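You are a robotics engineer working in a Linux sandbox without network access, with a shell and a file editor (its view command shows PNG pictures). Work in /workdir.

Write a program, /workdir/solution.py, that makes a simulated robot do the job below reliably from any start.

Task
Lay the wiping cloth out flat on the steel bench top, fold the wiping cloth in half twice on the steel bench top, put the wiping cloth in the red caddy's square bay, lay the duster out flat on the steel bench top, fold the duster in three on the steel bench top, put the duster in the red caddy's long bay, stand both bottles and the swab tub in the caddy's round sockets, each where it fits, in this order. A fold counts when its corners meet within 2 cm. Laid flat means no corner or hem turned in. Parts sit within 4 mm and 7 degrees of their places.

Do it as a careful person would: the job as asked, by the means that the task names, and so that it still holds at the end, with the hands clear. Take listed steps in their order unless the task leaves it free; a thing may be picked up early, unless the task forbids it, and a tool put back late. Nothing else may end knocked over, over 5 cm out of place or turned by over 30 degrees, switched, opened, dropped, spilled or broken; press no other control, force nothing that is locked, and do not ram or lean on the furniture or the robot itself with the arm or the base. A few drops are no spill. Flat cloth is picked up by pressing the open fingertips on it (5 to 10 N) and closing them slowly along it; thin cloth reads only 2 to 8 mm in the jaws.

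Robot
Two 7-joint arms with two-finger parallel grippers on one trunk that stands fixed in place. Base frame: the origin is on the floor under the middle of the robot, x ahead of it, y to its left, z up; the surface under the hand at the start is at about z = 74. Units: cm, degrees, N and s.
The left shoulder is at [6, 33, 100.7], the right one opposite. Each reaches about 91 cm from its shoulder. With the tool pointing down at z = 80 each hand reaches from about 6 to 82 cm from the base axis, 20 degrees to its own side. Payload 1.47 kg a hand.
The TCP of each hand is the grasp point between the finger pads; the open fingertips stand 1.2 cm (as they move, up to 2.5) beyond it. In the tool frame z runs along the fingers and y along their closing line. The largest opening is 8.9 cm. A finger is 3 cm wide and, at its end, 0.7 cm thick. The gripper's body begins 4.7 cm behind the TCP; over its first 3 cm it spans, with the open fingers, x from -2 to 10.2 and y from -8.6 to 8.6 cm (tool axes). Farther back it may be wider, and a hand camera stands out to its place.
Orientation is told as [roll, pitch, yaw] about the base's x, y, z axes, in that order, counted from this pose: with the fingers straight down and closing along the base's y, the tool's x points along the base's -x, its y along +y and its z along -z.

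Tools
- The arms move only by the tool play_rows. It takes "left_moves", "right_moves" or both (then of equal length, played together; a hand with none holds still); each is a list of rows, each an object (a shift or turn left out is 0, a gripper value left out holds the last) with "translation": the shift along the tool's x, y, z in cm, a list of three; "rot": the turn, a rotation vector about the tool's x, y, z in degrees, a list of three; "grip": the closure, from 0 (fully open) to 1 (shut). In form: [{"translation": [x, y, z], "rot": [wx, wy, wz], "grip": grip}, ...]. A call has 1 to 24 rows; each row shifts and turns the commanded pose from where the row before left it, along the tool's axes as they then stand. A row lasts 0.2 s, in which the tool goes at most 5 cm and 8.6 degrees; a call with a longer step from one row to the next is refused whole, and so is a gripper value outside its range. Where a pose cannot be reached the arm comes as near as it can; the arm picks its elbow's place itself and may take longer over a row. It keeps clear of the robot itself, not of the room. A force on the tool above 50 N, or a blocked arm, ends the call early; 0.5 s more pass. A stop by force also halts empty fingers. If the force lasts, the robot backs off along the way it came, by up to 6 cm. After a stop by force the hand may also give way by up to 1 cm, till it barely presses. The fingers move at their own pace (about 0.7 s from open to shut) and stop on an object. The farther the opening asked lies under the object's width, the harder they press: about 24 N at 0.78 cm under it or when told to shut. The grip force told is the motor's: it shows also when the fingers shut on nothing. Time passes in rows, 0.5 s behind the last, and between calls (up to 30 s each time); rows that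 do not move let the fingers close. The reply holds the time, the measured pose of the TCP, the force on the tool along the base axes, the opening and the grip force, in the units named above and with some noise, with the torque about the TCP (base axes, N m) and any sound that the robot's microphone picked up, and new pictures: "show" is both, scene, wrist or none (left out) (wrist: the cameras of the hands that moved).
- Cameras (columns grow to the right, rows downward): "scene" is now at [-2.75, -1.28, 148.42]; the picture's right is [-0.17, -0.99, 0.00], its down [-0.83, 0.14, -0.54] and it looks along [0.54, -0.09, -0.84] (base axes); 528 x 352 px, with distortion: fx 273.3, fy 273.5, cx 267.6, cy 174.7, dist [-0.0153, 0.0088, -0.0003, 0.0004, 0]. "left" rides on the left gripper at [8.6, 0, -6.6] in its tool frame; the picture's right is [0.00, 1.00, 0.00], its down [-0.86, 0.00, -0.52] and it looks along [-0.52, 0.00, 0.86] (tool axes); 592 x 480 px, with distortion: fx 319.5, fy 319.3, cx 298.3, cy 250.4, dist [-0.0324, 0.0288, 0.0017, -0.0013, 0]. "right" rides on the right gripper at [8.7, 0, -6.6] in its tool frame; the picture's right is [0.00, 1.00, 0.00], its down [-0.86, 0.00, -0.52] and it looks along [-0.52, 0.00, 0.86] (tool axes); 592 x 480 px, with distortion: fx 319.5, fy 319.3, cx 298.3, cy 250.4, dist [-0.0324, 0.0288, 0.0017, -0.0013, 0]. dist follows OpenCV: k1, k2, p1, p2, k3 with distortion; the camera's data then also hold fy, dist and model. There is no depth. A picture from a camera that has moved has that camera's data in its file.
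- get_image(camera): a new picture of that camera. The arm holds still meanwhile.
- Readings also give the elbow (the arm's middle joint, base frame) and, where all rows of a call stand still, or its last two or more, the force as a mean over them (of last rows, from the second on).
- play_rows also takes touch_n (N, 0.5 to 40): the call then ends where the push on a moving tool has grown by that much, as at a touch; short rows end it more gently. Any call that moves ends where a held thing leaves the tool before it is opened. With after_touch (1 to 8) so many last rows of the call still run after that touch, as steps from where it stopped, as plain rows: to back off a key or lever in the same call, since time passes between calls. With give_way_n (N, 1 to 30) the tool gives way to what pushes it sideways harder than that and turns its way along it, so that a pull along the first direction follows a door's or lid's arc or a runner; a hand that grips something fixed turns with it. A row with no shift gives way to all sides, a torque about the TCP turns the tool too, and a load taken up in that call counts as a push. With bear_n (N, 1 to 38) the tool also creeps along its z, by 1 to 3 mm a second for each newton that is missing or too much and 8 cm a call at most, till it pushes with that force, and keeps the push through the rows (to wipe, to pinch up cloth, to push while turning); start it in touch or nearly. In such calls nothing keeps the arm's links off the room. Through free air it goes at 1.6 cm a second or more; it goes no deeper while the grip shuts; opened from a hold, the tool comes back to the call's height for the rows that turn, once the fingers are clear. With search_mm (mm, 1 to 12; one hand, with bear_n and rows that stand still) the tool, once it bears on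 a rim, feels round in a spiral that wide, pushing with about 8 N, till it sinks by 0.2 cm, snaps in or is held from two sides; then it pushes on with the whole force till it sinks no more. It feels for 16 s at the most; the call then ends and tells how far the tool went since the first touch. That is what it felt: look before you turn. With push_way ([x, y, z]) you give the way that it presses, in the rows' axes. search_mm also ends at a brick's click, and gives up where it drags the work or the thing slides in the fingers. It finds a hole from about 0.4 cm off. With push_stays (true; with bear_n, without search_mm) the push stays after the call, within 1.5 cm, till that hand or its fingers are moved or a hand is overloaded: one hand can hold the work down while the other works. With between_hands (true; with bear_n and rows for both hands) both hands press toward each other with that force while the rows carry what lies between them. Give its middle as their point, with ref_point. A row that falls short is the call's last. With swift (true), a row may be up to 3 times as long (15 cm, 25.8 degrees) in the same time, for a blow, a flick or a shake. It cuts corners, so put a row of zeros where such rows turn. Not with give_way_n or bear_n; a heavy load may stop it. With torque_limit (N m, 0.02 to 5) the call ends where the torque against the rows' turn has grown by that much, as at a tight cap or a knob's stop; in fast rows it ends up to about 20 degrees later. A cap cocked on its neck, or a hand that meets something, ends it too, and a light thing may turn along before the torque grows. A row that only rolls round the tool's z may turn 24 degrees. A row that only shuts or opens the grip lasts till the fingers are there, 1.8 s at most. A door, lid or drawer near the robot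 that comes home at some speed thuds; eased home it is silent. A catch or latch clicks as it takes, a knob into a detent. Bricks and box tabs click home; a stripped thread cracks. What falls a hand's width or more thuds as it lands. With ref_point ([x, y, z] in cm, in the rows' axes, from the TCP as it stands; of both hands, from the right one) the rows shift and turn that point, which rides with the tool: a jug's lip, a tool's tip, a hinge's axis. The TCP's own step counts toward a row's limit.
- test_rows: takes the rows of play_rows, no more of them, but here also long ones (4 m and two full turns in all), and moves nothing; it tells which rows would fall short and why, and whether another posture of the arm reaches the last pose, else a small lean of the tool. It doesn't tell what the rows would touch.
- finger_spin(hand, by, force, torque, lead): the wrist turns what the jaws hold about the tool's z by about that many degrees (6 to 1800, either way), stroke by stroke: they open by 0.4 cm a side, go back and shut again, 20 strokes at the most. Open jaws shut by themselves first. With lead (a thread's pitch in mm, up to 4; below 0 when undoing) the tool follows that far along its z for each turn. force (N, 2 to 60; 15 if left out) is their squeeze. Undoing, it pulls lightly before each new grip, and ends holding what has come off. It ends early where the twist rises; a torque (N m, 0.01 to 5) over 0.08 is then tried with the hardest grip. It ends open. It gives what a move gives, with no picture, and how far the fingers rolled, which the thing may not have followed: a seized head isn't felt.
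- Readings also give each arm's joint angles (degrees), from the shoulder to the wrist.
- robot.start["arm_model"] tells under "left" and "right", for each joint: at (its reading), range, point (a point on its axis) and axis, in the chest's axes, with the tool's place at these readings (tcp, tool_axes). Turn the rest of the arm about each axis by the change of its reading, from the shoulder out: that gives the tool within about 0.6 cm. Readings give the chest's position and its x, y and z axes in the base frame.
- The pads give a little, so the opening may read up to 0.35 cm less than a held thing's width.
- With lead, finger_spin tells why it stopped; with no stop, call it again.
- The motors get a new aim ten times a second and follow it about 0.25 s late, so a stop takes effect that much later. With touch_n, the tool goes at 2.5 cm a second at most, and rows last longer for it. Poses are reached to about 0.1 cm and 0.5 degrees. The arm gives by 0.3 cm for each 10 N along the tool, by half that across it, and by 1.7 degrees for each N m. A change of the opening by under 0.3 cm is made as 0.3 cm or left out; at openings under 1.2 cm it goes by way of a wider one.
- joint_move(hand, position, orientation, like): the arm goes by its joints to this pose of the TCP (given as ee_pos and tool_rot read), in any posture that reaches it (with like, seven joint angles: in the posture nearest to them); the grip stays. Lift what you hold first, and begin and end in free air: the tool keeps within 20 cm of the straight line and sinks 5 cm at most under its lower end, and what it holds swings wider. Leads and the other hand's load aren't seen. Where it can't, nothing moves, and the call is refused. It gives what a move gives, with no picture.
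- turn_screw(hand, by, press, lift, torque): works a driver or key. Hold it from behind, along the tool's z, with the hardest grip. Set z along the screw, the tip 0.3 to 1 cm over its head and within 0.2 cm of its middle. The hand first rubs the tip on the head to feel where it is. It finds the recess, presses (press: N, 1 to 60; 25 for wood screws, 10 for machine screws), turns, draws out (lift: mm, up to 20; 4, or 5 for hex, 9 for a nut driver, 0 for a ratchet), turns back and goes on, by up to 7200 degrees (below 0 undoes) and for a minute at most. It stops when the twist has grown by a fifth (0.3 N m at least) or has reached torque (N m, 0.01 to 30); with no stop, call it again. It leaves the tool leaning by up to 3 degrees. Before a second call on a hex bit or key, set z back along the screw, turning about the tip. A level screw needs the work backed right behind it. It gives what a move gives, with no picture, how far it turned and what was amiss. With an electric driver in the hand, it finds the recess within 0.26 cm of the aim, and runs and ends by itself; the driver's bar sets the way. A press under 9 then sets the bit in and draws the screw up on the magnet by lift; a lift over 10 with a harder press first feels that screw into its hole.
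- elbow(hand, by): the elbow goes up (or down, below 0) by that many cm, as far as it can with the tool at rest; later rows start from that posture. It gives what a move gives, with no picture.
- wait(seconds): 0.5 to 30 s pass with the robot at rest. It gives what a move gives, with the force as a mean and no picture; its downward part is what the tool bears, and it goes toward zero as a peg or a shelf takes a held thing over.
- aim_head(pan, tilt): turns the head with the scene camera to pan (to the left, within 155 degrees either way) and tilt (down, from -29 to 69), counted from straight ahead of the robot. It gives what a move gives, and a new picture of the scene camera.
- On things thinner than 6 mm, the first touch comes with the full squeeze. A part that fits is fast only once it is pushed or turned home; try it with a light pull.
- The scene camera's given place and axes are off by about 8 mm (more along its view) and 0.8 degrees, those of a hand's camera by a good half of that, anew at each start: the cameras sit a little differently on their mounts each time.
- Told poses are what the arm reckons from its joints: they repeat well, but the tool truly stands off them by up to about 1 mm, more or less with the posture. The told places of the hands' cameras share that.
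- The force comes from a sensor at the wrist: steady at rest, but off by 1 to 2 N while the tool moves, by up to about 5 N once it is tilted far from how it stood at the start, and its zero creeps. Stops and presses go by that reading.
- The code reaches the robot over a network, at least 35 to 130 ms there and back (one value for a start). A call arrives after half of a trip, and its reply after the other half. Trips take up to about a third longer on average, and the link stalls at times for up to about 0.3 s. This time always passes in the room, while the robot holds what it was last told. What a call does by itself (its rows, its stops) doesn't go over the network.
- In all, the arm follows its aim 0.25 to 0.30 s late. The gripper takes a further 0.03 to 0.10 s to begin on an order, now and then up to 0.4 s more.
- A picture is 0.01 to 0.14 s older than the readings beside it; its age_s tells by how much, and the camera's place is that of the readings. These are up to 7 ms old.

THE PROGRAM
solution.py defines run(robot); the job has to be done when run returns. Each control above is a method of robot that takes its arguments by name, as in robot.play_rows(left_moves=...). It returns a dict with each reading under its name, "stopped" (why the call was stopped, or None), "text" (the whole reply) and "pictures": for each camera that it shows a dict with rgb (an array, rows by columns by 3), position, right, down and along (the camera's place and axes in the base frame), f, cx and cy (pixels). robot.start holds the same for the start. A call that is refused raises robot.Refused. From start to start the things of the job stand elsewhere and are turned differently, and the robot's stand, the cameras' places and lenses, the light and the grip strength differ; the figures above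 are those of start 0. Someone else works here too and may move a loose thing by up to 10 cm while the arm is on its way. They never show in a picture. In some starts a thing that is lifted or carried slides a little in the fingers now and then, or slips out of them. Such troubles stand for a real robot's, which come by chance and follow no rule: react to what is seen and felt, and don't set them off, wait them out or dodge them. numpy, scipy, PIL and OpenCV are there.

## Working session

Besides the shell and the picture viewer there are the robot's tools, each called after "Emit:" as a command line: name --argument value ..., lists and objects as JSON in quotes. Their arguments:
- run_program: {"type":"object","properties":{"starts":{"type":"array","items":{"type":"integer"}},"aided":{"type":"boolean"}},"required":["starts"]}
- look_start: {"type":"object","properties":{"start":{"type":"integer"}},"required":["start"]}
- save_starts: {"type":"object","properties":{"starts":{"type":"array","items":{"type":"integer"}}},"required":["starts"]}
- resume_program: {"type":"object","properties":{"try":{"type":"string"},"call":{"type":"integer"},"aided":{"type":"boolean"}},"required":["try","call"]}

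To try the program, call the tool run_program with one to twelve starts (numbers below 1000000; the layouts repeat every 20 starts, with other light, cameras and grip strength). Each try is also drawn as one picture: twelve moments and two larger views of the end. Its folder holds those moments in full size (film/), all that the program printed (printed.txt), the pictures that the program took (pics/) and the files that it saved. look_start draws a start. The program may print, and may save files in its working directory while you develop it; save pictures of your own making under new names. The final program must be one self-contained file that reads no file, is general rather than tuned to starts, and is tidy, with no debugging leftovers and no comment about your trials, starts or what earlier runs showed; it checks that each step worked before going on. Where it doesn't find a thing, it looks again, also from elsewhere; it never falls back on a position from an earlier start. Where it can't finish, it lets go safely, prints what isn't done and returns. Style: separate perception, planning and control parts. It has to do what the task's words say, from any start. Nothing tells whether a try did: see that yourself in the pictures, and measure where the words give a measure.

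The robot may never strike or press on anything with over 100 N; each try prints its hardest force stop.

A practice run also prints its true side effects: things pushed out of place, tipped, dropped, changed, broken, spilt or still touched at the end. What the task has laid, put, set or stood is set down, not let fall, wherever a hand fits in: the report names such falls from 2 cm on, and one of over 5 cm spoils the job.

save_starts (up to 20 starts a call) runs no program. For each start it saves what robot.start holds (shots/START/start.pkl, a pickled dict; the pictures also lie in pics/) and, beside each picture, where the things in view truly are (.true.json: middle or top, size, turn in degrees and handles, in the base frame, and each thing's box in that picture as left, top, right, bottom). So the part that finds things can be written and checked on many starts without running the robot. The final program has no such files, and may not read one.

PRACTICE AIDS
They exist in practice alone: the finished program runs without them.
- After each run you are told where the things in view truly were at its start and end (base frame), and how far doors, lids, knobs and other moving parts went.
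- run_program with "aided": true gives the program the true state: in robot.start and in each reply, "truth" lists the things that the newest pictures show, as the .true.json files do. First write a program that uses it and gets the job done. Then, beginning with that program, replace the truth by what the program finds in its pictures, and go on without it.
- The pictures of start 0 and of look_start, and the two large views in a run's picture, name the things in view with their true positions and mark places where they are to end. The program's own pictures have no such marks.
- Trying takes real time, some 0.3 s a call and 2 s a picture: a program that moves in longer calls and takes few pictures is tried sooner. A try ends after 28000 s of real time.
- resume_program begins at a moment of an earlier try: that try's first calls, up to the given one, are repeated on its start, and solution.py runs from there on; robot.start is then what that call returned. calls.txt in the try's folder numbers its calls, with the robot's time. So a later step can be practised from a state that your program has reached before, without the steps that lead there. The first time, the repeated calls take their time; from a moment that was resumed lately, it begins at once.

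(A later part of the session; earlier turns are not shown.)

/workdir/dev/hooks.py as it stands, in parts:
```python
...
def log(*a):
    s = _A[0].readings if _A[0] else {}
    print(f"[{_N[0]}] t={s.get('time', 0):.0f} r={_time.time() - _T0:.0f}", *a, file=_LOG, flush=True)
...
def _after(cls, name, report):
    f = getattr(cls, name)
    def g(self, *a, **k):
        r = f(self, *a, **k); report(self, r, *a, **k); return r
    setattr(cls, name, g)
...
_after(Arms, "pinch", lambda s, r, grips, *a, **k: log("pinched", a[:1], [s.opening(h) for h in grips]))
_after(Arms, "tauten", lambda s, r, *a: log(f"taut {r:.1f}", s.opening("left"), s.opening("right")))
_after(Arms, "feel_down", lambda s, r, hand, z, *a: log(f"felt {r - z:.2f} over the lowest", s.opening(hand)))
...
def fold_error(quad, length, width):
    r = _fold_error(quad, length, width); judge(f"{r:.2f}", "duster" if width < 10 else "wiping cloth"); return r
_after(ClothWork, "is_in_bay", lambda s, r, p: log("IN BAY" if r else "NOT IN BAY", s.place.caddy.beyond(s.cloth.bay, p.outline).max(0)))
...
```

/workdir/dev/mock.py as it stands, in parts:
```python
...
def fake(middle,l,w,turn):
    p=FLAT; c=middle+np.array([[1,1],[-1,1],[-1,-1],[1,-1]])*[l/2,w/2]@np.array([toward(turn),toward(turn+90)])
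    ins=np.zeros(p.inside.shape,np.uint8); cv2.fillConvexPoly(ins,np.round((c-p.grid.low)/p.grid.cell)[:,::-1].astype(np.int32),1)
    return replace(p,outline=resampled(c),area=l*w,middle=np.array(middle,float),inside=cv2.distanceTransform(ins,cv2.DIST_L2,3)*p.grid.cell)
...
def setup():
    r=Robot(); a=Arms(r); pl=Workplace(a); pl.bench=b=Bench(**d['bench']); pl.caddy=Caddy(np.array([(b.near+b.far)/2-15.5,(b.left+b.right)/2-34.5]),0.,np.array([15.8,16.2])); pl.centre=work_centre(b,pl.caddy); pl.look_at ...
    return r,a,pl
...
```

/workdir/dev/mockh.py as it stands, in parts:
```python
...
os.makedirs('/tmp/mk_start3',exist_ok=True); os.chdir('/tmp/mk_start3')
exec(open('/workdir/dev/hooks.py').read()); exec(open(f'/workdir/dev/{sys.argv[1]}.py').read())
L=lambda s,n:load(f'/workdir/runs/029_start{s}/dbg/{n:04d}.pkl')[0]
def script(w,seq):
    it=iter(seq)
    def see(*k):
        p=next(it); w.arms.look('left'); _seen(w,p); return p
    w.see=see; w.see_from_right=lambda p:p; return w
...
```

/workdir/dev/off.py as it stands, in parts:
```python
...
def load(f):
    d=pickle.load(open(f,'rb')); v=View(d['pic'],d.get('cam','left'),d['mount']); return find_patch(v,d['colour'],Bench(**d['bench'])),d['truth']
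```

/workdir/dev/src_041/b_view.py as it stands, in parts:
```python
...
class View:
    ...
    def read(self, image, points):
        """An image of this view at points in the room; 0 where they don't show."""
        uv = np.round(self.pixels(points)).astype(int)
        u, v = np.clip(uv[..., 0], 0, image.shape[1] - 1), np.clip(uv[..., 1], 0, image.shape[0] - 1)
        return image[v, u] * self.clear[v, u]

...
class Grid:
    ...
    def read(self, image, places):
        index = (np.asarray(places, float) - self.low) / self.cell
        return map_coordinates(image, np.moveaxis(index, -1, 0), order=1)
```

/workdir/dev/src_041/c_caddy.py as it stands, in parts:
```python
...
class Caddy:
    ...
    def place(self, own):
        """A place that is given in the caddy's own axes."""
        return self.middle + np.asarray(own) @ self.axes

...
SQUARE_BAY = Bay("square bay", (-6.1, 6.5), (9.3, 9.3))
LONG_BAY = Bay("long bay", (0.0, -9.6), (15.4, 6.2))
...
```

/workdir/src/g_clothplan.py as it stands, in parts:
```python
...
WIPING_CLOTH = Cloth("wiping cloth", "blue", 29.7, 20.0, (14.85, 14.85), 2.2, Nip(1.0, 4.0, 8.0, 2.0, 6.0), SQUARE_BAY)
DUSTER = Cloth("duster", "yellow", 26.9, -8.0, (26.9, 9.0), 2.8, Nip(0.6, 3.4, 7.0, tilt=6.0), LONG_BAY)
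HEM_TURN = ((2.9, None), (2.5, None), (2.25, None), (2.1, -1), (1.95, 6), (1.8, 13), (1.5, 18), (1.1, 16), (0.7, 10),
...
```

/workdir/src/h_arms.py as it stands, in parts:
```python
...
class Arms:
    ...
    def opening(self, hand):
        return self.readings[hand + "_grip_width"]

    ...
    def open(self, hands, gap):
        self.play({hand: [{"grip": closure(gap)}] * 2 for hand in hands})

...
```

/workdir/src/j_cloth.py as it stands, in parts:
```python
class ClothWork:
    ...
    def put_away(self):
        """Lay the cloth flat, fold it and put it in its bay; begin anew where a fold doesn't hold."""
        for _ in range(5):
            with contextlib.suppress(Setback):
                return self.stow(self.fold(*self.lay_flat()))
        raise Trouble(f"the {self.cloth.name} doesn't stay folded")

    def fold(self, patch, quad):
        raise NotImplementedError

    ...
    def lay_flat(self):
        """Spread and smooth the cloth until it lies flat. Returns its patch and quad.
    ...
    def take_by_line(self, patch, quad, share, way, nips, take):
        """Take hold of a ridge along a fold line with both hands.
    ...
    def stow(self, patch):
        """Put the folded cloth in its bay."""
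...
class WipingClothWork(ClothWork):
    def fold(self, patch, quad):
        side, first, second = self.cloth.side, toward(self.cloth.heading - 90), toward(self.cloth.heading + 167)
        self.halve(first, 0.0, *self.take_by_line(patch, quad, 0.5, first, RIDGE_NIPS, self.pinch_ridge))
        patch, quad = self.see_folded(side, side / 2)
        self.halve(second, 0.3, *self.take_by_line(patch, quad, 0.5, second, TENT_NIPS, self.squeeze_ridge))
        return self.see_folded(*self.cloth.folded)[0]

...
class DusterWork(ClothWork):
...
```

```bash
cd /workdir && sed -i 's/26.9, -8.0, (26.9, 9.0)/26.9, -12.0, (26.9, 9.0)/' src/g_clothplan.py && cat > dev/blue.py <<'E'
import sys,pickle,glob,numpy as np,re
np.set_printoptions(precision=1,suppress=True,linewidth=200,sign=' ')
for run in sys.argv[1].split(','):
  for d in sorted(glob.glob(f'/workdir/runs/{run}_start*')):
    for f in sorted(glob.glob(d+'/dbg/0*.pkl')):
        x=pickle.load(open(f,'rb')); t=x['truth']
        if x['colour']!='blue' or not t: continue
        C=np.array(t['own_corners']); D=np.linalg.norm(C[:,None]-C[None],axis=2); m=np.array(t.get('centre',t.get('middle')))
        tag=d.split('/')[-1][-12:]+':'+f[-8:-4]
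        if D.max()<6:
            o=np.argsort(C[:,2]); v=C.mean(0)[:2]-m[:2]; a=np.degrees(np.arctan2(v[1],v[0]))
            base=187 if m[1]>-8 and C[:,2].min()<74.35 else 180
            a0=a+45 if abs((a+45-base+180)%360-180)<abs((a-45-base+180)%360-180) else a-45
            u=np.array([np.cos(np.radians(a0)),np.sin(np.radians(a0))]); w=np.array([-u[1],u[0]])*np.sign(np.array([-u[1],u[0]])@v)
            R=C[o]-C[o[0]]
            print(tag,'bay ' if C[:,2].min()>74.35 else 'fold',f'max {D.max():.1f}','own',o,'way2',R[1:,:2]@u,'way1',R[1:,:2]@w,'z',C[o,2]-74)
        elif .45<t['lies_open']<.56 and D[[0,0],[1,3]].min()<5 and D[[2,2],[1,3]].min()<5 and D[0,2]>25:
            p=[(0,1),(3,2)] if D[0,1]<D[0,3] else [(0,3),(1,2)]
            p=sorted(p,key=lambda q:C[q[0],0]); mid=C.mean(0)[:2]; u=(mid-m[:2])/np.linalg.norm(mid-m[:2]); s=''
            for i,j in p:
                lo,hi=(i,j) if C[i,2]<C[j,2] else (j,i); w=C[lo,:2]-mid; w/=np.linalg.norm(w); e=C[hi]-C[lo]
                s+=f' | {lo}{hi} d {D[i,j]:.1f} way1 {e[:2]@u:+.1f} out {e[:2]@w:+.1f} z {C[lo,2]-74:.1f} {C[hi,2]-74:.1f}'
            print(tag,'half',s)
E
python3 dev/blue.py 034,035,036,037,038
```

```text
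034_start40:0002 half  | 10 d 1.0 way1 +0.6 out +0.7 z 0.1 0.2 | 32 d 0.9 way1 -0.7 out +0.5 z 0.3 0.5
035_start40:0002 half  | 10 d 1.0 way1 +0.6 out +0.7 z 0.1 0.2 | 32 d 0.9 way1 -0.7 out +0.5 z 0.3 0.5
035_start40:0038 fold max 1.3 own [ 0  1  2  3] way2 [-0.8 -0.5 -0.4] way1 [ 0.8  1.   0.4] z [ 0.1  0.3  0.7  0.7]
036_start52:0105 half  | 10 d 1.2 way1 +0.9 out +0.6 z 0.1 0.3 | 32 d 1.2 way1 -0.7 out +0.9 z 0.5 0.7
036_start52:0129 fold max 2.0 own [ 0  1  2  3] way2 [-1.3 -0.1  0.3] way1 [ 1.3  1.4  0.3] z [ 0.1  0.1  0.7  0.7]
036_start52:0151 bay  max 1.6 own [ 0  1  2  3] way2 [-0.7 -0.7 -0.7] way1 [ 0.9  1.3  0.8] z [ 0.5  0.6  1.1  1.3]
036_start53:0135 half  | 23 d 1.2 way1 +0.2 out -1.0 z 0.1 0.8 | 10 d 0.6 way1 +0.5 out +0.4 z 0.2 0.2
036_start53:0158 fold max 3.7 own [ 3  2  1  0] way2 [-0.5 -0.2  0.5] way1 [ 3.5  3.7  3.6] z [ 0.1  0.1  0.3  0.5]
036_start53:0180 bay  max 3.3 own [ 3  0  2  1] way2 [ 0.9 -1.6 -1.4] way1 [ 0.3  2.4  2.4] z [ 0.5  1.2  1.9  2.3]
036_start53:0183 bay  max 3.3 own [ 3  0  2  1] way2 [ 0.9 -1.6 -1.4] way1 [ 0.3  2.4  2.4] z [ 0.5  1.2  1.9  2.3]
036_start54:0134 half  | 12 d 1.1 way1 +0.1 out +0.2 z 0.2 1.3 | 03 d 2.1 way1 -0.4 out -1.3 z 0.4 2.0
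036_start54:0158 fold max 2.5 own [ 2  1  0  3] way2 [ 0.4  0.1 -0.9] way1 [ 1.   2.   1.1] z [ 0.1  0.2  0.6  2.2]
036_start54:0161 fold max 2.5 own [ 2  1  0  3] way2 [ 0.4  0.1 -0.9] way1 [ 1.   2.   1.1] z [ 0.1  0.2  0.6  2.2]
036_start54:0183 bay  max 3.1 own [ 2  1  0  3] way2 [ 0.2  0.2 -1.1] way1 [ 0.5  0.5 -1.2] z [ 0.5  0.7  1.   2.9]
036_start55:0101 half  | 10 d 0.7 way1 +0.5 out +0.5 z 0.1 0.3 | 23 d 0.7 way1 +0.6 out -0.5 z 0.6 0.6
036_start55:0124 fold max 1.4 own [ 0  1  2  3] way2 [-0.6  0.4  0.3] way1 [ 0.9  0.9  0.3] z [ 0.1  0.1  0.6  0.8]
036_start55:0144 bay  max 1.4 own [ 0  1  2  3] way2 [-0.5 -0.  -0. ] way1 [ 1.3  1.3  0.7] z [ 0.5  0.5  1.   1.2]
036_start56:0098 half  | 10 d 0.9 way1 +0.7 out +0.6 z 0.1 0.2 | 23 d 0.9 way1 +0.4 out -0.8 z 0.4 0.4
036_start56:0121 fold max 1.9 own [ 0  1  2  3] way2 [-1.4 -0.2 -0.1] way1 [ 1.3  1.2  0.4] z [ 0.1  0.1  0.5  0.6]
036_start56:0143 bay  max 2.3 own [ 0  1  2  3] way2 [-1.5 -0.4 -0.4] way1 [ 1.7  1.8  1.2] z [ 0.5  0.6  1.   1.2]
036_start57:0103 half  | 10 d 1.1 way1 +0.6 out +0.9 z 0.1 0.3 | 32 d 1.0 way1 -0.7 out +0.7 z 0.4 0.6
036_start57:0126 fold max 1.3 own [ 0  1  2  3] way2 [-1.  -0.3  0. ] way1 [ 0.9  1.1  0.2] z [ 0.1  0.2  0.6  0.7]
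036_start57:0129 fold max 1.3 own [ 0  1  2  3] way2 [-1.  -0.3  0. ] way1 [ 0.9  1.1  0.2] z [ 0.1  0.2  0.6  0.7]
036_start57:0132 fold max 1.3 own [ 0  1  2  3] way2 [-1.  -0.3  0. ] way1 [ 0.9  1.1  0.2] z [ 0.1  0.2  0.6  0.7]
036_start57:0135 fold max 1.3 own [ 0  1  2  3] way2 [-1.  -0.3  0. ] way1 [ 0.9  1.1  0.2] z [ 0.1  0.2  0.6  0.7]
036_start57:0138 fold max 1.3 own [ 0  1  2  3] way2 [-1.  -0.3  0. ] way1 [ 0.9  1.1  0.2] z [ 0.1  0.2  0.6  0.7]
036_start57:0141 fold max 1.3 own [ 0  1  2  3] way2 [-1.  -0.3  0. ] way1 [ 0.9  1.1  0.2] z [ 0.1  0.2  0.6  0.7]
036_start57:0144 fold max 1.3 own [ 0  1  2  3] way2 [-1.  -0.3  0. ] way1 [ 0.9  1.1  0.2] z [ 0.1  0.2  0.6  0.7]
036_start58:0211 half  | 23 d 1.3 way1 +0.2 out -0.7 z 0.1 1.2 | 10 d 2.4 way1 +1.6 out +1.4 z 0.1 0.7
036_start58:0235 fold max 2.1 own [ 3  2  1  0] way2 [-0.1 -1.4  0.2] way1 [ 1.6  0.   1.3] z [ 0.1  0.3  0.4  1.1]
036_start58:0257 bay  max 2.4 own [ 3  1  2  0] way2 [-1.5  0.3  0.6] way1 [-0.9  0.6 -0.8] z [ 0.5  0.8  1.1  2. ]
036_start59:0264 half  | 10 d 1.2 way1 +0.8 out +0.2 z 0.1 1.0 | 32 d 0.9 way1 -0.3 out +0.9 z 0.3 0.5
036_start59:0287 fold max 2.4 own [ 0  1  3  2] way2 [-1.1 -0.3 -0.5] way1 [ 2.1  0.8  2. ] z [ 0.1  0.1  0.5  0.8]
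036_start59:0290 fold max 2.4 own [ 0  1  3  2] way2 [-1.1 -0.3 -0.5] way1 [ 2.1  0.8  2. ] z [ 0.1  0.1  0.5  0.8]
036_start59:0293 fold max 2.4 own [ 0  1  3  2] way2 [-1.1 -0.3 -0.5] way1 [ 2.1  0.8  2. ] z [ 0.1  0.1  0.5  0.8]
036_start59:0296 fold max 2.4 own [ 0  1  3  2] way2 [-1.1 -0.3 -0.5] way1 [ 2.1  0.8  2. ] z [ 0.1  0.1  0.5  0.8]
036_start59:0299 fold max 2.4 own [ 0  1  3  2] way2 [-1.1 -0.3 -0.5] way1 [ 2.1  0.8  2. ] z [ 0.1  0.1  0.5  0.8]
036_start59:0302 fold max 2.4 own [ 0  1  3  2] way2 [-1.1 -0.3 -0.5] way1 [ 2.1  0.8  2. ] z [ 0.1  0.1  0.5  0.8]
036_start59:0305 fold max 2.4 own [ 0  1  3  2] way2 [-1.1 -0.3 -0.5] way1 [ 2.1  0.8  2. ] z [ 0.1  0.1  0.5  0.8]
036_start60:0188 half  | 23 d 1.5 way1 +0.3 out -0.8 z 0.1 1.3 | 10 d 2.1 way1 +1.4 out +1.5 z 0.1 0.3
036_start60:0210 fold max 1.9 own [ 3  1  2  0] way2 [-1.1 -0.3  0.4] way1 [-0.1  1.7  0.8] z [ 0.1  0.4  0.4  0.9]
036_start60:0232 bay  max 2.1 own [ 3  1  2  0] way2 [-0.3  1.   1.7] way1 [ 0.4  1.6  0.7] z [ 0.5  0.9  1.4  1.5]
036_start61:0091 half  | 10 d 0.8 way1 +0.5 out +0.6 z 0.1 0.3 | 32 d 1.0 way1 -0.4 out +0.9 z 0.4 0.5
036_start61:0114 fold max 1.4 own [ 0  1  2  3] way2 [-0.9  0.   0.2] way1 [ 0.7  0.9 -0.1] z [ 0.1  0.3  0.6  0.7]
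036_start61:0135 bay  max 1.0 own [ 0  1  2  3] way2 [-0.5 -0.2 -0.5] way1 [ 0.5  0.8  0.3] z [ 0.5  0.8  1.   1.1]
036_start62:0116 half  | 10 d 0.7 way1 +0.5 out +0.5 z 0.1 0.3 | 23 d 0.9 way1 +0.3 out -0.8 z 0.1 0.1
036_start62:0140 fold max 1.4 own [ 0  1  2  3] way2 [-1.  0.  0.] way1 [ 0.9  0.9  0.1] z [ 0.1  0.1  0.1  0.4]
036_start62:0160 bay  max 1.4 own [ 0  1  2  3] way2 [-0.6 -0.4 -0.5] way1 [ 1.1  1.4  0.8] z [ 0.5  0.5  0.6  0.9]
036_start63:0120 half  | 10 d 0.9 way1 +0.7 out +0.6 z 0.2 0.4 | 23 d 1.0 way1 +0.4 out -0.9 z 0.1 0.2
036_start63:0144 fold max 1.1 own [ 0  1  2  3] way2 [-0.7  0.2  0. ] way1 [ 0.7  0.5  0. ] z [ 0.1  0.1  0.1  0.5]
036_start63:0166 bay  max 1.0 own [ 0  1  2  3] way2 [-0.4 -0.4 -0.9] way1 [ 0.5  0.6  0.2] z [ 0.5  0.5  0.7  0.9]
037_start66:0238 half  | 30 d 2.6 way1 +2.0 out +1.3 z 0.1 0.2 | 21 d 0.4 way1 +0.3 out -0.3 z 0.1 0.1
037_start66:0261 fold max 2.6 own [ 2  1  0  3] way2 [-0.   0.7 -1.5] way1 [-0.2 -1.1 -1.9] z [ 0.2  0.6  0.7  1. ]
037_start66:0282 bay  max 2.4 own [ 2  0  1  3] way2 [ 0.8 -0.5 -1.4] way1 [-0.4 -0.1 -1.1] z [ 0.5  1.   1.   1.5]
037_start69:0217 half  | 10 d 1.8 way1 +0.5 out -0.1 z 0.1 1.8 | 32 d 0.8 way1 -0.4 out +0.7 z 0.5 0.6
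037_start69:0241 fold max 2.2 own [ 0  1  2  3] way2 [-1.2 -0.8 -0.6] way1 [ 0.9  1.5  1. ] z [ 0.1  1.   1.5  1.5]
037_start69:0262 bay  max 1.8 own [ 0  1  2  3] way2 [-0.9 -0.5 -0.4] way1 [ 0.8  1.2  0.6] z [ 0.5  1.3  1.7  1.7]
037_start72:0248 half  | 23 d 1.6 way1 +1.0 out -0.6 z 0.1 1.2 | 10 d 2.6 way1 +1.9 out +1.5 z 0.1 0.1
037_start72:0272 fold max 2.1 own [ 3  1  2  0] way2 [-1.9 -0.6 -0.3] way1 [ 0.9  1.2  1.8] z [ 0.1  0.3  0.4  1.2]
037_start72:0292 bay  max 2.3 own [ 3  1  2  0] way2 [-1.7 -0.4 -0.6] way1 [ 1.5  1.6  1.4] z [ 0.5  0.7  0.8  1.5]
038_start78:0251 half  | 10 d 1.9 way1 +1.7 out +0.8 z 0.1 0.1 | 23 d 4.5 way1 +3.4 out -3.1 z 0.1 1.6
038_start78:0274 fold max 4.6 own [ 2  1  0  3] way2 [ 0.5  3.6  2.7] way1 [-0.6 -1.9 -3. ] z [ 0.1  0.2  0.3  2.4]
038_start78:0276 fold max 4.6 own [ 2  1  0  3] way2 [ 0.5  3.6  2.7] way1 [-0.6 -1.9 -3. ] z [ 0.1  0.2  0.3  2.4]
038_start78:0364 half  | 30 d 1.4 way1 +1.2 out -0.0 z 1.4 2.2 | 21 d 1.0 way1 +0.3 out +0.0 z 0.2 1.1
038_start78:0387 fold max 2.8 own [ 0  3  2  1] way2 [-0.9 -0.8 -1.1] way1 [ 1.3  2.3  2.2] z [ 0.1  0.2  0.3  1.5]
038_start78:0409 bay  max 2.1 own [ 0  3  2  1] way2 [-0.9 -0.4 -0.9] way1 [ 0.9  0.9 -0. ] z [ 0.5  0.7  1.   2.4]
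038_start84:0371 half  | 23 d 0.8 way1 -0.7 out -0.4 z 0.1 0.1 | 01 d 1.2 way1 +0.4 out -0.8 z 0.1 0.9
038_start84:0395 fold max 1.6 own [ 2  0  3  1] way2 [-0.7 -1.  -0.9] way1 [ 0.4  0.1  0.1] z [ 0.1  0.2  0.3  1.4]
038_start84:0417 bay  max 2.0 own [ 2  3  0  1] way2 [-1.  -0.7 -1.1] way1 [ 0.5  0.5 -0.2] z [ 0.5  0.9  1.   2.2]
038_start87:0172 half  | 23 d 1.4 way1 +0.6 out -0.9 z 0.1 1.0 | 10 d 1.2 way1 +1.1 out +0.4 z 1.2 1.4
038_start87:0196 fold max 2.5 own [ 3  2  1  0] way2 [-1.1 -1.3 -0.8] way1 [ 1.9  1.3  1.5] z [ 0.1  0.4  1.1  1.9]
038_start87:0219 bay  max 1.8 own [ 3  1  2  0] way2 [-1.5 -0.3 -0.4] way1 [ 0.9  1.1  0.5] z [ 0.5  0.9  1.1  1.8]
```

```bash
cd /workdir && python3 - <<'E'
def sub(f, a, b):
    s=open(f).read(); assert s.count(a)==1,(f,a,s.count(a))
    open(f,'w').write(s.replace(a,b))
sub('src/j_cloth.py','take_by_line(patch, quad, 0.5, first','take_by_line(patch, quad, 0.492, first')
sub('dev/hooks.py','''_after(Arms, "tauten"''','''_after(Arms, "lift_hem", lambda s, r, grips, out, nip, *a: log("pinched", f"({nip.inset},)", [s.opening(h) for h in grips]))
_after(Arms, "tauten"''')
sub('dev/hooks.py','"duster" if width < 10 else "wiping cloth")','"duster" if length < 27 and length > 20 else "wiping cloth")')
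sub('dev/n3.py','2900','2500')
E
cat > /tmp/t1.py <<'E'
r,a,pl=setup(); _A[0]=a; c=pl.centre
w=script(DusterWork(a,pl,DUSTER),[L(32,98),L(32,124),L(21,146),L(21,146),L(32,145),L(26,269),L(26,269),L(26,269)]+[L(32,124)]*5+[fake(c,26.9,26.9,-8)]*30); pq=w.lay_flat()
script(w,[fake(c,18,26.9,-8),fake(c,9,26.9,-8),fake(pl.caddy.place(LONG_BAY.middle),26.9,9,0)]); w.stow(w.fold(*pq))
w=script(WipingClothWork(a,pl,WIPING_CLOTH),[fake(c,29.7,29.7,20),fake(c,29.7,14.9,20),fake(c,14.9,14.9,20),fake(pl.caddy.place(SQUARE_BAY.middle),14.9,14.9,0)]); w.put_away()
print(open('log.txt').read()[-900:])
E
python3 dev/mockh.py n3 /tmp/t1.py | cut -c1-160 && bash dev/build.sh n3 && cp -r src dev/src_044
```

```text
483 r=3 pinched (12.0,) [0.4]
[271] t=484 r=3    ! 
[272] t=486 r=3    ! 
[273] t=488 r=3    ! 
[274] t=490 r=3    ! 
[275] t=491 r=3    ! 
[276] t=493 r=3    ! 
[277] t=495 r=3    ! 
[278] t=500 r=3    ! 
[279] t=503 r=3    ! 
[280] t=504 r=3    ! 
[281] t=505 r=3    ! 
[282] t=505 r=3 SEE blue area 0.25 open None top None sides [14.9 14.9 14.9 14.9] dents [0.  0.  0.1 0. ] wav 0.0 skew 0.0 
[282] t=505 r=3 JUDGE 0.06
[283] t=505 r=3 > lay_in_bay
[284] t=506 r=3    ! 
[285] t=507 r=4    ! 
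[287] t=508 r=4    ! 
[290] t=513 r=4    ! 
[290] t=513 r=4 pinched (8.0,) [0.4, 0.4]
[291] t=516 r=4    ! 
[292] t=520 r=4    ! 
[294] t=526 r=4    ! 
[295] t=527 r=4    ! 
[296] t=528 r=4    ! 
[297] t=529 r=4    ! 
[298] t=529 r=4 SEE blue area 0.25 open None top None sides [14.9 14.9 14.9 14.9] dents [0.1 0.  0.  0. ] wav 0.0 skew 0.0 
[298] t=529 r=4 JUDGE 0.06
[298] t=529 r=4 IN BAY [-1.8 -1.8]
```

Emit:
run_program --starts '[88,89,90,91,92,93,94,95,96,97,98,102]' --aided true

```text
start 88: the program ran to its end; ended at 1293 s after 608 calls; force stops 2, the hardest at 50 N; side effects: none; picture: runs/044_start88/film.png
truly, at the start (base frame, cm): wiping cloth middle [31.7, 26.9, 75.9], its own corners [[30.5, 35.7, 74.1], [30.3, 26.2, 74.1], [34.8, 16.7, 74.1], [42.2, 31.1, 74.1]], 31% lying open; steel bench top top [56.0, 0.0, 74.0], turned -90.0 degrees; red caddy's square bay top [34.4, -28.0, 74.4], turned -90.0 degrees; duster middle [54.0, 24.2, 75.9], its own corners [[55.7, 33.5, 74.4], [53.5, 24.9, 74.2], [55.0, 13.9, 74.1], [54.6, 27.2, 78.1]], 22% lying open; red caddy's long bay top [40.5, -44.1, 74.4], turned -90.0 degrees; degreaser bottle middle [66.0, -45.6, 79.8], turned 165.0 degrees; swab tub middle [72.6, -22.2, 77.8], turned -99.0 degrees; primer bottle middle [81.6, -29.8, 79.0], turned -12.0 degrees; caddy middle [40.5, -34.5, 75.5], turned -90.0 degrees
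truly, at the end (base frame, cm): wiping cloth middle [35.3, -27.2, 74.8], its own corners [[41.6, -20.2, 74.5], [41.8, -19.9, 75.6], [42.7, -20.1, 74.9], [42.8, -20.6, 74.9]], 26% lying open; steel bench top top [56.0, 0.0, 74.0], turned -90.0 degrees; red caddy's square bay top [34.4, -28.0, 74.4], turned -90.0 degrees; duster middle [41.6, -44.5, 74.9], its own corners [[54.4, -39.0, 75.4], [29.1, -40.1, 75.4], [28.3, -46.9, 75.2], [53.6, -47.1, 75.7]], 39% lying open; red caddy's long bay top [40.5, -44.1, 74.4], turned -90.0 degrees; degreaser bottle middle [50.0, -21.7, 80.2], turned -93.0 degrees; swab tub middle [50.1, -28.6, 78.2], turned 162.0 degrees; primer bottle middle [50.1, -34.7, 79.4], turned -105.0 degrees; caddy middle [40.5, -34.5, 75.5], turned -90.0 degrees

start 89: the program ran to its end; ended at 1358 s after 642 calls; force stops 0; side effects: none; picture: runs/044_start89/film.png
truly, at the start (base frame, cm): wiping cloth middle [31.4, 39.3, 75.6], its own corners [[28.6, 47.0, 74.1], [26.2, 37.9, 74.1], [35.9, 27.2, 74.1], [42.2, 45.9, 74.1]], 36% lying open; steel bench top top [56.0, 10.0, 74.0], turned -90.0 degrees; red caddy's square bay top [34.4, -18.0, 74.4], turned -90.0 degrees; duster middle [57.5, 37.6, 75.7], its own corners [[63.0, 46.3, 74.4], [57.5, 37.3, 74.1], [54.8, 28.0, 74.1], [56.7, 38.4, 78.2]], 26% lying open; red caddy's long bay top [40.5, -34.1, 74.4], turned -90.0 degrees; degreaser bottle middle [56.0, 2.0, 79.8], turned -165.0 degrees; swab tub middle [69.8, -24.3, 77.8], turned -44.0 degrees; primer bottle middle [60.9, -35.8, 79.0], turned -36.0 degrees; caddy middle [40.5, -24.5, 75.5], turned -90.0 degrees
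truly, at the end (base frame, cm): wiping cloth middle [34.9, -17.4, 74.8], its own corners [[40.5, -9.4, 75.3], [41.9, -10.1, 75.5], [41.9, -9.8, 75.0], [41.3, -11.3, 74.5]], 27% lying open; steel bench top top [56.0, 10.0, 74.0], turned -90.0 degrees; red caddy's square bay top [34.4, -18.0, 74.4], turned -90.0 degrees; duster middle [41.0, -34.0, 74.9], its own corners [[27.4, -37.5, 74.8], [51.7, -36.3, 74.6], [54.3, -30.3, 75.1], [28.2, -31.0, 76.3]], 35% lying open; red caddy's long bay top [40.5, -34.1, 74.4], turned -90.0 degrees; degreaser bottle middle [50.2, -11.7, 80.2], turned -110.0 degrees; swab tub middle [50.2, -18.5, 78.2], turned -142.0 degrees; primer bottle middle [50.1, -24.7, 79.4], turned -124.0 degrees; caddy middle [40.5, -24.5, 75.5], turned -90.0 degrees

start 90: the program ran to its end; ended at 797 s after 383 calls; force stops 0; side effects: none; picture: runs/044_start90/film.png
truly, at the start (base frame, cm): wiping cloth middle [38.2, 34.0, 75.7], its own corners [[35.6, 41.6, 74.1], [36.0, 32.5, 74.1], [43.3, 24.0, 74.1], [48.6, 41.2, 74.1]], 31% lying open; steel bench top top [61.0, 5.0, 74.0], turned -90.0 degrees; red caddy's square bay top [39.4, -23.0, 74.4], turned -90.0 degrees; duster middle [64.8, 31.3, 75.8], its own corners [[62.9, 40.7, 74.5], [63.4, 32.0, 74.1], [67.8, 22.0, 74.1], [65.6, 35.3, 77.6]], 20% lying open; red caddy's long bay top [45.5, -39.1, 74.4], turned -90.0 degrees; degreaser bottle middle [56.2, 0.4, 79.8], turned 112.0 degrees; swab tub middle [71.8, -33.4, 77.8], turned 39.0 degrees; primer bottle middle [80.7, -31.4, 79.0], turned 163.0 degrees; caddy middle [45.5, -29.5, 75.5], turned -90.0 degrees
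truly, at the end (base frame, cm): wiping cloth middle [39.8, -22.4, 74.8], its own corners [[45.5, -14.1, 75.1], [46.7, -15.4, 74.8], [47.0, -15.2, 74.5], [44.5, -16.9, 74.5]], 27% lying open; steel bench top top [61.0, 5.0, 74.0], turned -90.0 degrees; red caddy's square bay top [39.4, -23.0, 74.4], turned -90.0 degrees; duster middle [45.6, 9.9, 74.5], its own corners [[51.9, -1.7, 75.2], [43.2, 23.0, 74.7], [37.2, 20.2, 74.2], [45.3, -2.8, 75.2]], 32% lying open; red caddy's long bay top [45.5, -39.1, 74.4], turned -90.0 degrees; degreaser bottle middle [69.7, -16.8, 79.8], turned 93.0 degrees; swab tub middle [71.8, -33.4, 77.8], turned 39.0 degrees; primer bottle middle [80.7, -31.4, 79.0], turned 163.0 degrees; caddy middle [45.5, -29.5, 75.5], turned -90.0 degrees
Stopped: a hand fell short. Not done: flatten, fold and stow the duster; stand the degreaser bottle in its socket; stand the primer bottle in its socket; stand the swab tub in its socket.

start 91: the program ran to its end; ended at 1208 s after 596 calls; force stops 0; side effects: none; picture: runs/044_start91/film.png
truly, at the start (base frame, cm): wiping cloth middle [48.5, 33.8, 75.7], its own corners [[45.4, 42.0, 74.1], [44.1, 32.8, 74.1], [54.2, 22.0, 74.1], [56.5, 39.8, 74.1]], 35% lying open; steel bench top top [71.0, 5.0, 74.0], turned -90.0 degrees; red caddy's square bay top [49.4, -23.0, 74.4], turned -90.0 degrees; duster middle [71.7, 37.2, 75.9], its own corners [[73.0, 46.9, 74.4], [71.3, 38.0, 74.1], [70.6, 25.0, 74.5], [71.2, 42.0, 77.3]], 23% lying open; red caddy's long bay top [55.5, -39.1, 74.4], turned -90.0 degrees; degreaser bottle middle [68.2, -0.8, 79.8], turned -162.0 degrees; swab tub middle [76.8, -26.6, 77.8], turned -95.0 degrees; primer bottle middle [84.9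, -23.4, 79.0], turned 175.0 degrees
truly, at the end (base frame, cm): wiping cloth middle [49.5, -23.1, 74.8], its own corners [[55.9, -16.7, 74.5], [57.4, -17.8, 75.0], [57.3, -17.0, 75.2], [56.7, -16.4, 75.2]], 26% lying open; steel bench top top [71.0, 5.0, 74.0], turned -90.0 degrees; red caddy's square bay top [49.4, -23.0, 74.4], turned -90.0 degrees; duster middle [56.0, -38.8, 74.9], its own corners [[68.9, -34.3, 76.7], [43.9, -35.2, 76.5], [42.5, -41.2, 74.9], [67.9, -40.5, 75.7]], 35% lying open; red caddy's long bay top [55.5, -39.1, 74.4], turned -90.0 degrees; degreaser bottle middle [65.1, -16.7, 80.2], turned -110.0 degrees; swab tub middle [65.1, -23.6, 78.2], turned 170.0 degrees; primer bottle middle [65.1, -29.7, 79.4], turned -102.0 degrees; caddy middle [55.5, -29.5, 75.5], turned -90.0 degrees

start 92: the program ran to its end; ended at 1557 s after 816 calls; force stops 0; side effects: none; picture: runs/044_start92/film.png
truly, at the start (base frame, cm): wiping cloth middle [38.3, 19.9, 75.5], its own corners [[37.3, 28.1, 74.1], [32.3, 20.2, 74.1], [40.8, 7.7, 74.1], [49.7, 23.9, 74.1]], 35% lying open; steel bench top top [61.0, -5.0, 74.0], turned -90.0 degrees; red caddy's square bay top [39.4, -33.0, 74.4], turned -90.0 degrees; duster middle [60.5, 26.9, 76.0], its own corners [[62.7, 35.9, 74.5], [60.0, 27.8, 74.1], [59.6, 16.8, 74.1], [61.6, 30.2, 78.1]], 20% lying open; red caddy's long bay top [45.5, -49.1, 74.4], turned -90.0 degrees; degreaser bottle middle [71.6, -14.4, 79.8], turned 91.0 degrees; swab tub middle [73.6, -37.9, 77.8], turned 63.0 degrees; primer bottle middle [69.9, -25.4, 79.0], turned -21.0 degrees; caddy middle [45.5, -39.5, 75.5], turned -90.0 degrees
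truly, at the end (base frame, cm): wiping cloth middle [40.0, -32.2, 74.8], its own corners [[46.7, -25.2, 74.5], [47.2, -25.8, 74.6], [47.3, -25.1, 75.4], [45.6, -24.4, 75.2]], 26% lying open; steel bench top top [61.0, -5.0, 74.0], turned -90.0 degrees; red caddy's square bay top [39.4, -33.0, 74.4], turned -90.0 degrees; duster middle [57.4, -0.3, 74.5], its own corners [[60.3, 11.9, 74.7], [60.5, -12.6, 74.3], [53.6, -11.7, 75.7], [55.2, 13.0, 75.7]], 32% lying open; red caddy's long bay top [45.5, -49.1, 74.4], turned -90.0 degrees; degreaser bottle middle [69.5, -48.8, 79.8], turned 64.0 degrees; swab tub middle [73.6, -37.9, 77.8], turned 63.0 degrees; primer bottle middle [69.9, -25.4, 79.0], turned -21.0 degrees; caddy middle [45.5, -39.5, 75.5], turned -90.0 degrees
Stopped: watchdog. Not done: flatten, fold and stow the duster; stand the degreaser bottle in its socket; stand the primer bottle in its socket; stand the swab tub in its socket.

start 93: the program ran to its end; ended at 1603 s after 826 calls; force stops 0; side effects: none; picture: runs/044_start93/film.png
truly, at the start (base frame, cm): wiping cloth middle [30.4, 34.8, 75.6], its own corners [[29.2, 43.5, 74.1], [25.8, 34.1, 74.1], [35.4, 24.5, 74.1], [43.5, 39.4, 74.1]], 37% lying open; steel bench top top [56.0, 10.0, 74.0], turned -90.0 degrees; red caddy's square bay top [34.4, -17.9, 74.4], turned -90.0 degrees; duster middle [56.4, 44.2, 75.8], its own corners [[61.9, 51.9, 74.5], [56.2, 44.9, 74.1], [51.5, 35.0, 74.1], [59.6, 47.0, 78.4]], 22% lying open; red caddy's long bay top [40.5, -34.0, 74.4], turned -90.0 degrees; degreaser bottle middle [71.7, -32.5, 79.8], turned 153.0 degrees; swab tub middle [71.8, -6.0, 77.8], turned -151.0 degrees; primer bottle middle [68.5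, -23.3, 79.0], turned -180.0 degrees; caddy middle [40.5, -24.5, 75.5], turned -90.0 degrees
truly, at the end (base frame, cm): wiping cloth middle [35.5, -18.3, 75.3], its own corners [[41.7, -10.0, 74.5], [43.7, -16.4, 74.5], [43.6, -16.7, 74.5], [37.7, -12.3, 74.5]], 27% lying open; steel bench top top [56.0, 10.0, 74.0], turned -90.0 degrees; red caddy's square bay top [34.4, -18.0, 74.4], turned -90.0 degrees; duster middle [43.3, 17.9, 74.5], its own corners [[42.2, 30.6, 76.2], [48.2, 28.9, 75.3], [43.8, 4.6, 74.3], [38.8, 6.4, 75.3]], 35% lying open; red caddy's long bay top [40.5, -34.1, 74.4], turned -90.0 degrees; degreaser bottle middle [71.7, -32.5, 79.8], turned 153.0 degrees; swab tub middle [71.8, -6.0, 77.8], turned -151.0 degrees; primer bottle middle [68.5, -23.3, 79.0], turned -180.0 degrees; caddy middle [40.5, -24.5, 75.5], turned -90.0 degrees
Stopped: watchdog. Not done: flatten, fold and stow the duster; stand the degreaser bottle in its socket; stand the primer bottle in its socket; stand the swab tub in its socket.

start 94: the program ran to its end; ended at 1612 s after 781 calls; force stops 0; side effects: none; picture: runs/044_start94/film.png
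truly, at the start (base frame, cm): wiping cloth middle [32.6, 29.0, 75.6], its own corners [[32.1, 38.0, 74.1], [29.4, 28.9, 74.1], [36.0, 18.1, 74.2], [43.8, 33.3, 74.1]], 36% lying open; steel bench top top [56.0, 0.0, 74.0], turned -90.0 degrees; red caddy's square bay top [34.4, -28.0, 74.4], turned -90.0 degrees; duster middle [59.5, 29.9, 75.7], its own corners [[59.7, 39.9, 74.3], [58.7, 31.6, 74.2], [57.3, 18.5, 74.1], [59.7, 33.1, 77.6]], 22% lying open; red caddy's long bay top [40.5, -44.1, 74.4], turned -90.0 degrees; degreaser bottle middle [65.3, -48.3, 79.8], turned -27.0 degrees; swab tub middle [65.7, -19.2, 77.8], turned -65.0 degrees; primer bottle middle [75.1, -36.6, 79.0], turned -72.0 degrees; caddy middle [40.5, -34.5, 75.5], turned -90.0 degrees
truly, at the end (base frame, cm): wiping cloth middle [35.5, -27.3, 74.8], its own corners [[41.5, -20.0, 75.6], [43.1, -20.8, 75.3], [43.2, -20.7, 74.7], [41.4, -20.4, 74.5]], 27% lying open; steel bench top top [56.0, 0.0, 74.0], turned -90.0 degrees; red caddy's square bay top [34.4, -28.0, 74.4], turned -90.0 degrees; duster middle [48.2, 7.7, 74.2], its own corners [[64.5, 14.9, 76.0], [41.2, 24.8, 74.1], [30.8, 0.7, 74.1], [55.2, -9.3, 74.7]], 97% lying open; red caddy's long bay top [40.5, -44.1, 74.4], turned -90.0 degrees; swab tub middle [65.7, -19.2, 77.8], turned -65.0 degrees; primer bottle middle [75.1, -36.6, 79.0], turned -72.0 degrees; caddy middle [40.5, -34.5, 75.5], turned -90.0 degrees
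Stopped: watchdog. Not done: flatten, fold and stow the duster; stand the degreaser bottle in its socket; stand the primer bottle in its socket; stand the swab tub in its socket.

start 95: the program ran to its end; ended at 852 s after 421 calls; force stops 0; side effects: none; picture: runs/044_start95/film.png
truly, at the start (base frame, cm): wiping cloth middle [42.0, 41.4, 75.5], its own corners [[41.5, 50.1, 74.1], [38.3, 40.8, 74.1], [39.2, 26.9, 74.1], [54.4, 43.9, 74.1]], 36% lying open; steel bench top top [66.0, 15.0, 74.0], turned -90.0 degrees; red caddy's square bay top [44.4, -13.0, 74.4], turned -90.0 degrees; duster middle [68.7, 40.3, 75.8], its own corners [[71.9, 49.1, 74.3], [68.8, 40.9, 74.1], [66.5, 29.9, 74.1], [70.5, 43.8, 77.5]], 22% lying open; red caddy's long bay top [50.5, -29.1, 74.4], turned -90.0 degrees; degreaser bottle middle [73.2, -32.6, 79.8], turned -39.0 degrees; swab tub middle [79.9, -0.6, 77.8], turned 35.0 degrees; primer bottle middle [72.6, -17.6, 79.0], turned 81.0 degrees
truly, at the end (base frame, cm): wiping cloth middle [45.5, -12.5, 74.9], its own corners [[47.9, -7.3, 74.5], [51.8, -5.7, 74.5], [52.3, -5.6, 75.0], [51.7, -6.1, 75.5]], 25% lying open; steel bench top top [66.0, 15.0, 74.0], turned -90.0 degrees; red caddy's square bay top [44.4, -13.0, 74.4], turned -90.0 degrees; duster middle [50.4, -30.0, 74.8], its own corners [[63.4, -34.9, 75.2], [38.5, -31.8, 75.5], [38.4, -25.6, 76.0], [63.1, -28.1, 75.3]], 36% lying open; red caddy's long bay top [50.5, -29.1, 74.4], turned -90.0 degrees; degreaser bottle middle [60.2, -6.8, 80.2], turned 51.0 degrees; swab tub middle [60.1, -13.6, 78.2], turned 101.0 degrees; primer bottle middle [60.1, -19.8, 79.4], turned -23.0 degrees; caddy middle [50.5, -19.5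, 75.5], turned -90.0 degrees

start 96: the program ran to its end; ended at 941 s after 462 calls; force stops 0; side effects: none; picture: runs/044_start96/film.png
truly, at the start (base frame, cm): wiping cloth middle [39.5, 34.0, 75.8], its own corners [[36.9, 43.0, 74.1], [36.4, 33.5, 74.1], [43.3, 21.7, 74.1], [54.2, 36.7, 74.1]], 37% lying open; steel bench top top [61.0, 10.0, 74.0], turned -90.0 degrees; red caddy's square bay top [39.4, -18.0, 74.4], turned -90.0 degrees; duster middle [64.4, 35.7, 75.9], its own corners [[65.4, 44.9, 74.4], [63.6, 36.3, 74.1], [63.2, 25.4, 74.1], [65.6, 38.8, 78.4]], 21% lying open; red caddy's long bay top [45.5, -34.1, 74.4], turned -90.0 degrees; degreaser bottle middle [77.5, -3.4, 79.8], turned 164.0 degrees; swab tub middle [71.2, -22.8, 77.8], turned 136.0 degrees; primer bottle middle [72.0, -30.5, 79.0], turned 9.0 degrees; caddy middle [45.5, -24.5, 75.5], turned -90.0 degrees
truly, at the end (base frame, cm): wiping cloth middle [40.3, -17.0, 74.8], its own corners [[46.1, -9.3, 74.5], [46.9, -9.7, 74.5], [46.7, -9.4, 75.9], [46.4, -9.4, 76.1]], 26% lying open; steel bench top top [61.0, 10.0, 74.0], turned -90.0 degrees; red caddy's square bay top [39.4, -18.0, 74.4], turned -90.0 degrees; duster middle [45.8, -33.6, 74.8], its own corners [[58.9, -29.3, 75.2], [57.9, -35.6, 75.3], [32.6, -36.5, 75.3], [32.7, -31.2, 77.1]], 37% lying open; red caddy's long bay top [45.5, -34.1, 74.4], turned -90.0 degrees; degreaser bottle middle [55.2, -11.9, 80.2], turned -129.0 degrees; swab tub middle [55.1, -18.5, 78.2], turned 37.0 degrees; primer bottle middle [55.2, -24.7, 79.4], turned -24.0 degrees; caddy middle [45.5, -24.5, 75.5], turned -90.0 degrees

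start 97: the program ran to its end; ended at 1575 s after 792 calls; force stops 0; side effects: none; picture: runs/044_start97/film.png
truly, at the start (base frame, cm): wiping cloth middle [37.4, 23.3, 75.7], its own corners [[36.0, 31.8, 74.1], [35.4, 22.6, 74.1], [38.5, 10.8, 74.1], [49.5, 27.4, 74.1]], 36% lying open; steel bench top top [61.0, 0.0, 74.0], turned -90.0 degrees; red caddy's square bay top [39.4, -28.0, 74.4], turned -90.0 degrees; duster middle [68.1, 31.7, 75.7], its own corners [[66.6, 42.3, 74.3], [66.5, 32.8, 74.1], [65.4, 20.0, 74.1], [67.3, 34.6, 78.9]], 24% lying open; red caddy's long bay top [45.5, -44.1, 74.4], turned -90.0 degrees; degreaser bottle middle [66.5, -9.4, 79.8], turned 148.0 degrees; swab tub middle [82.2, -17.6, 77.8], turned 15.0 degrees; primer bottle middle [67.1, -27.2, 79.0], turned 53.0 degrees; caddy middle [45.5, -34.5, 75.5], turned -90.0 degrees
truly, at the end (base frame, cm): wiping cloth middle [40.0, -26.8, 74.8], its own corners [[46.5, -19.4, 74.5], [47.0, -20.0, 74.6], [47.2, -19.6, 75.3], [45.3, -18.9, 75.1]], 27% lying open; steel bench top top [61.0, 0.0, 74.0], turned -90.0 degrees; red caddy's square bay top [39.4, -28.0, 74.4], turned -90.0 degrees; duster middle [46.0, -44.0, 74.9], its own corners [[59.3, -47.6, 75.7], [58.3, -42.7, 76.9], [34.0, -42.8, 76.6], [34.1, -47.1, 74.7]], 35% lying open; red caddy's long bay top [45.5, -44.1, 74.4], turned -90.0 degrees; degreaser bottle middle [55.1, -21.8, 80.2], turned -143.0 degrees; swab tub middle [55.1, -28.6, 78.2], turned 94.0 degrees; primer bottle middle [55.1, -34.6, 79.4], turned -77.0 degrees; caddy middle [45.5, -34.5, 75.5], turned -90.0 degrees

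start 98: the program ran to its end; ended at 1419 s after 618 calls; force stops 0; side effects: none; picture: runs/044_start98/film.png
truly, at the start (base frame, cm): wiping cloth middle [40.1, 21.1, 75.6], its own corners [[35.1, 29.9, 74.1], [36.8, 18.4, 74.1], [46.5, 10.8, 74.1], [49.9, 31.6, 74.1]], 35% lying open; steel bench top top [66.0, -10.0, 74.0], turned -90.0 degrees; red caddy's square bay top [44.4, -38.0, 74.4], turned -90.0 degrees; duster middle [66.1, 25.2, 75.5], its own corners [[67.9, 35.1, 74.4], [66.7, 26.9, 74.1], [62.8, 15.4, 74.1], [54.4, 29.1, 74.1]], 31% lying open; red caddy's long bay top [50.5, -54.1, 74.4], turned -90.0 degrees; degreaser bottle middle [72.9, -25.1, 79.8], turned 83.0 degrees; swab tub middle [85.5, -43.1, 77.8], turned -52.0 degrees; primer bottle middle [64.6, -22.0, 79.0], turned 51.0 degrees; caddy middle [50.5, -44.5, 75.5], turned -90.0 degrees
truly, at the end (base frame, cm): wiping cloth middle [52.3, 4.2, 74.7], its own corners [[55.0, 13.1, 74.1], [59.7, 11.4, 75.2], [59.3, 11.8, 74.5], [56.3, 12.1, 75.4]], 28% lying open; steel bench top top [66.0, -10.0, 74.0], turned -90.0 degrees; red caddy's square bay top [44.4, -38.0, 74.4], turned -90.0 degrees; duster middle [69.9, 40.1, 75.0], its own corners [[69.4, 54.0, 75.4], [68.5, 45.5, 74.1], [69.1, 26.2, 74.1], [56.9, 37.7, 74.1]], 43% lying open; red caddy's long bay top [50.5, -54.1, 74.4], turned -90.0 degrees; degreaser bottle middle [72.9, -25.1, 79.8], turned 83.0 degrees; swab tub middle [85.5, -43.1, 77.8], turned -52.0 degrees; primer bottle middle [74.7, -34.6, 79.0], turned -81.0 degrees; caddy middle [50.5, -44.5, 75.5], turned -90.0 degrees
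Stopped: watchdog. Not done: flatten, fold and stow the wiping cloth; flatten, fold and stow the duster; stand the degreaser bottle in its socket; stand the primer bottle in its socket; stand the swab tub in its socket.

start 102: the program ran to its end; ended at 1440 s after 679 calls; force stops 0; side effects: none; picture: runs/044_start102/film.png
truly, at the start (base frame, cm): wiping cloth middle [30.7, 49.4, 75.6], its own corners [[30.5, 57.6, 74.1], [30.5, 49.3, 74.1], [34.3, 38.5, 74.1], [41.5, 54.3, 74.1]], 36% lying open; steel bench top top [56.0, 20.0, 74.0], turned -90.0 degrees; red caddy's square bay top [34.4, -8.0, 74.4], turned -90.0 degrees; duster middle [55.8, 49.6, 75.7], its own corners [[57.7, 58.6, 74.4], [56.5, 50.8, 74.1], [52.8, 38.2, 74.1], [56.4, 52.6, 79.0]], 23% lying open; red caddy's long bay top [40.5, -24.1, 74.4], turned -90.0 degrees; degreaser bottle middle [68.8, -0.8, 79.8], turned -53.0 degrees; swab tub middle [67.6, -21.6, 77.8], turned 80.0 degrees; primer bottle middle [53.3, -38.3, 79.0], turned -143.0 degrees; caddy middle [40.5, -14.5, 75.5], turned -90.0 degrees
truly, at the end (base frame, cm): wiping cloth middle [35.6, -7.7, 74.9], its own corners [[43.5, -1.7, 74.5], [41.9, -0.8, 74.5], [42.0, -0.2, 75.5], [43.1, -2.0, 75.5]], 27% lying open; steel bench top top [56.0, 20.0, 74.0], turned -90.0 degrees; red caddy's square bay top [34.4, -8.0, 74.4], turned -90.0 degrees; duster middle [51.3, 24.6, 74.2], its own corners [[65.2, 35.9, 74.5], [39.6, 38.5, 75.8], [37.2, 12.3, 74.5], [62.1, 11.7, 75.5]], 97% lying open; red caddy's long bay top [40.5, -24.1, 74.4], turned -90.0 degrees; degreaser bottle middle [68.8, -0.8, 79.8], turned -53.0 degrees; swab tub middle [67.6, -21.6, 77.8], turned 80.0 degrees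; primer bottle middle [53.3, -38.3, 79.0], turned -143.0 degrees; caddy middle [40.5, -14.5, 75.5], turned -90.0 degrees
Stopped: watchdog. Not done: flatten, fold and stow the duster; stand the degreaser bottle in its socket; stand the primer bottle in its socket; stand the swab tub in its socket.
```

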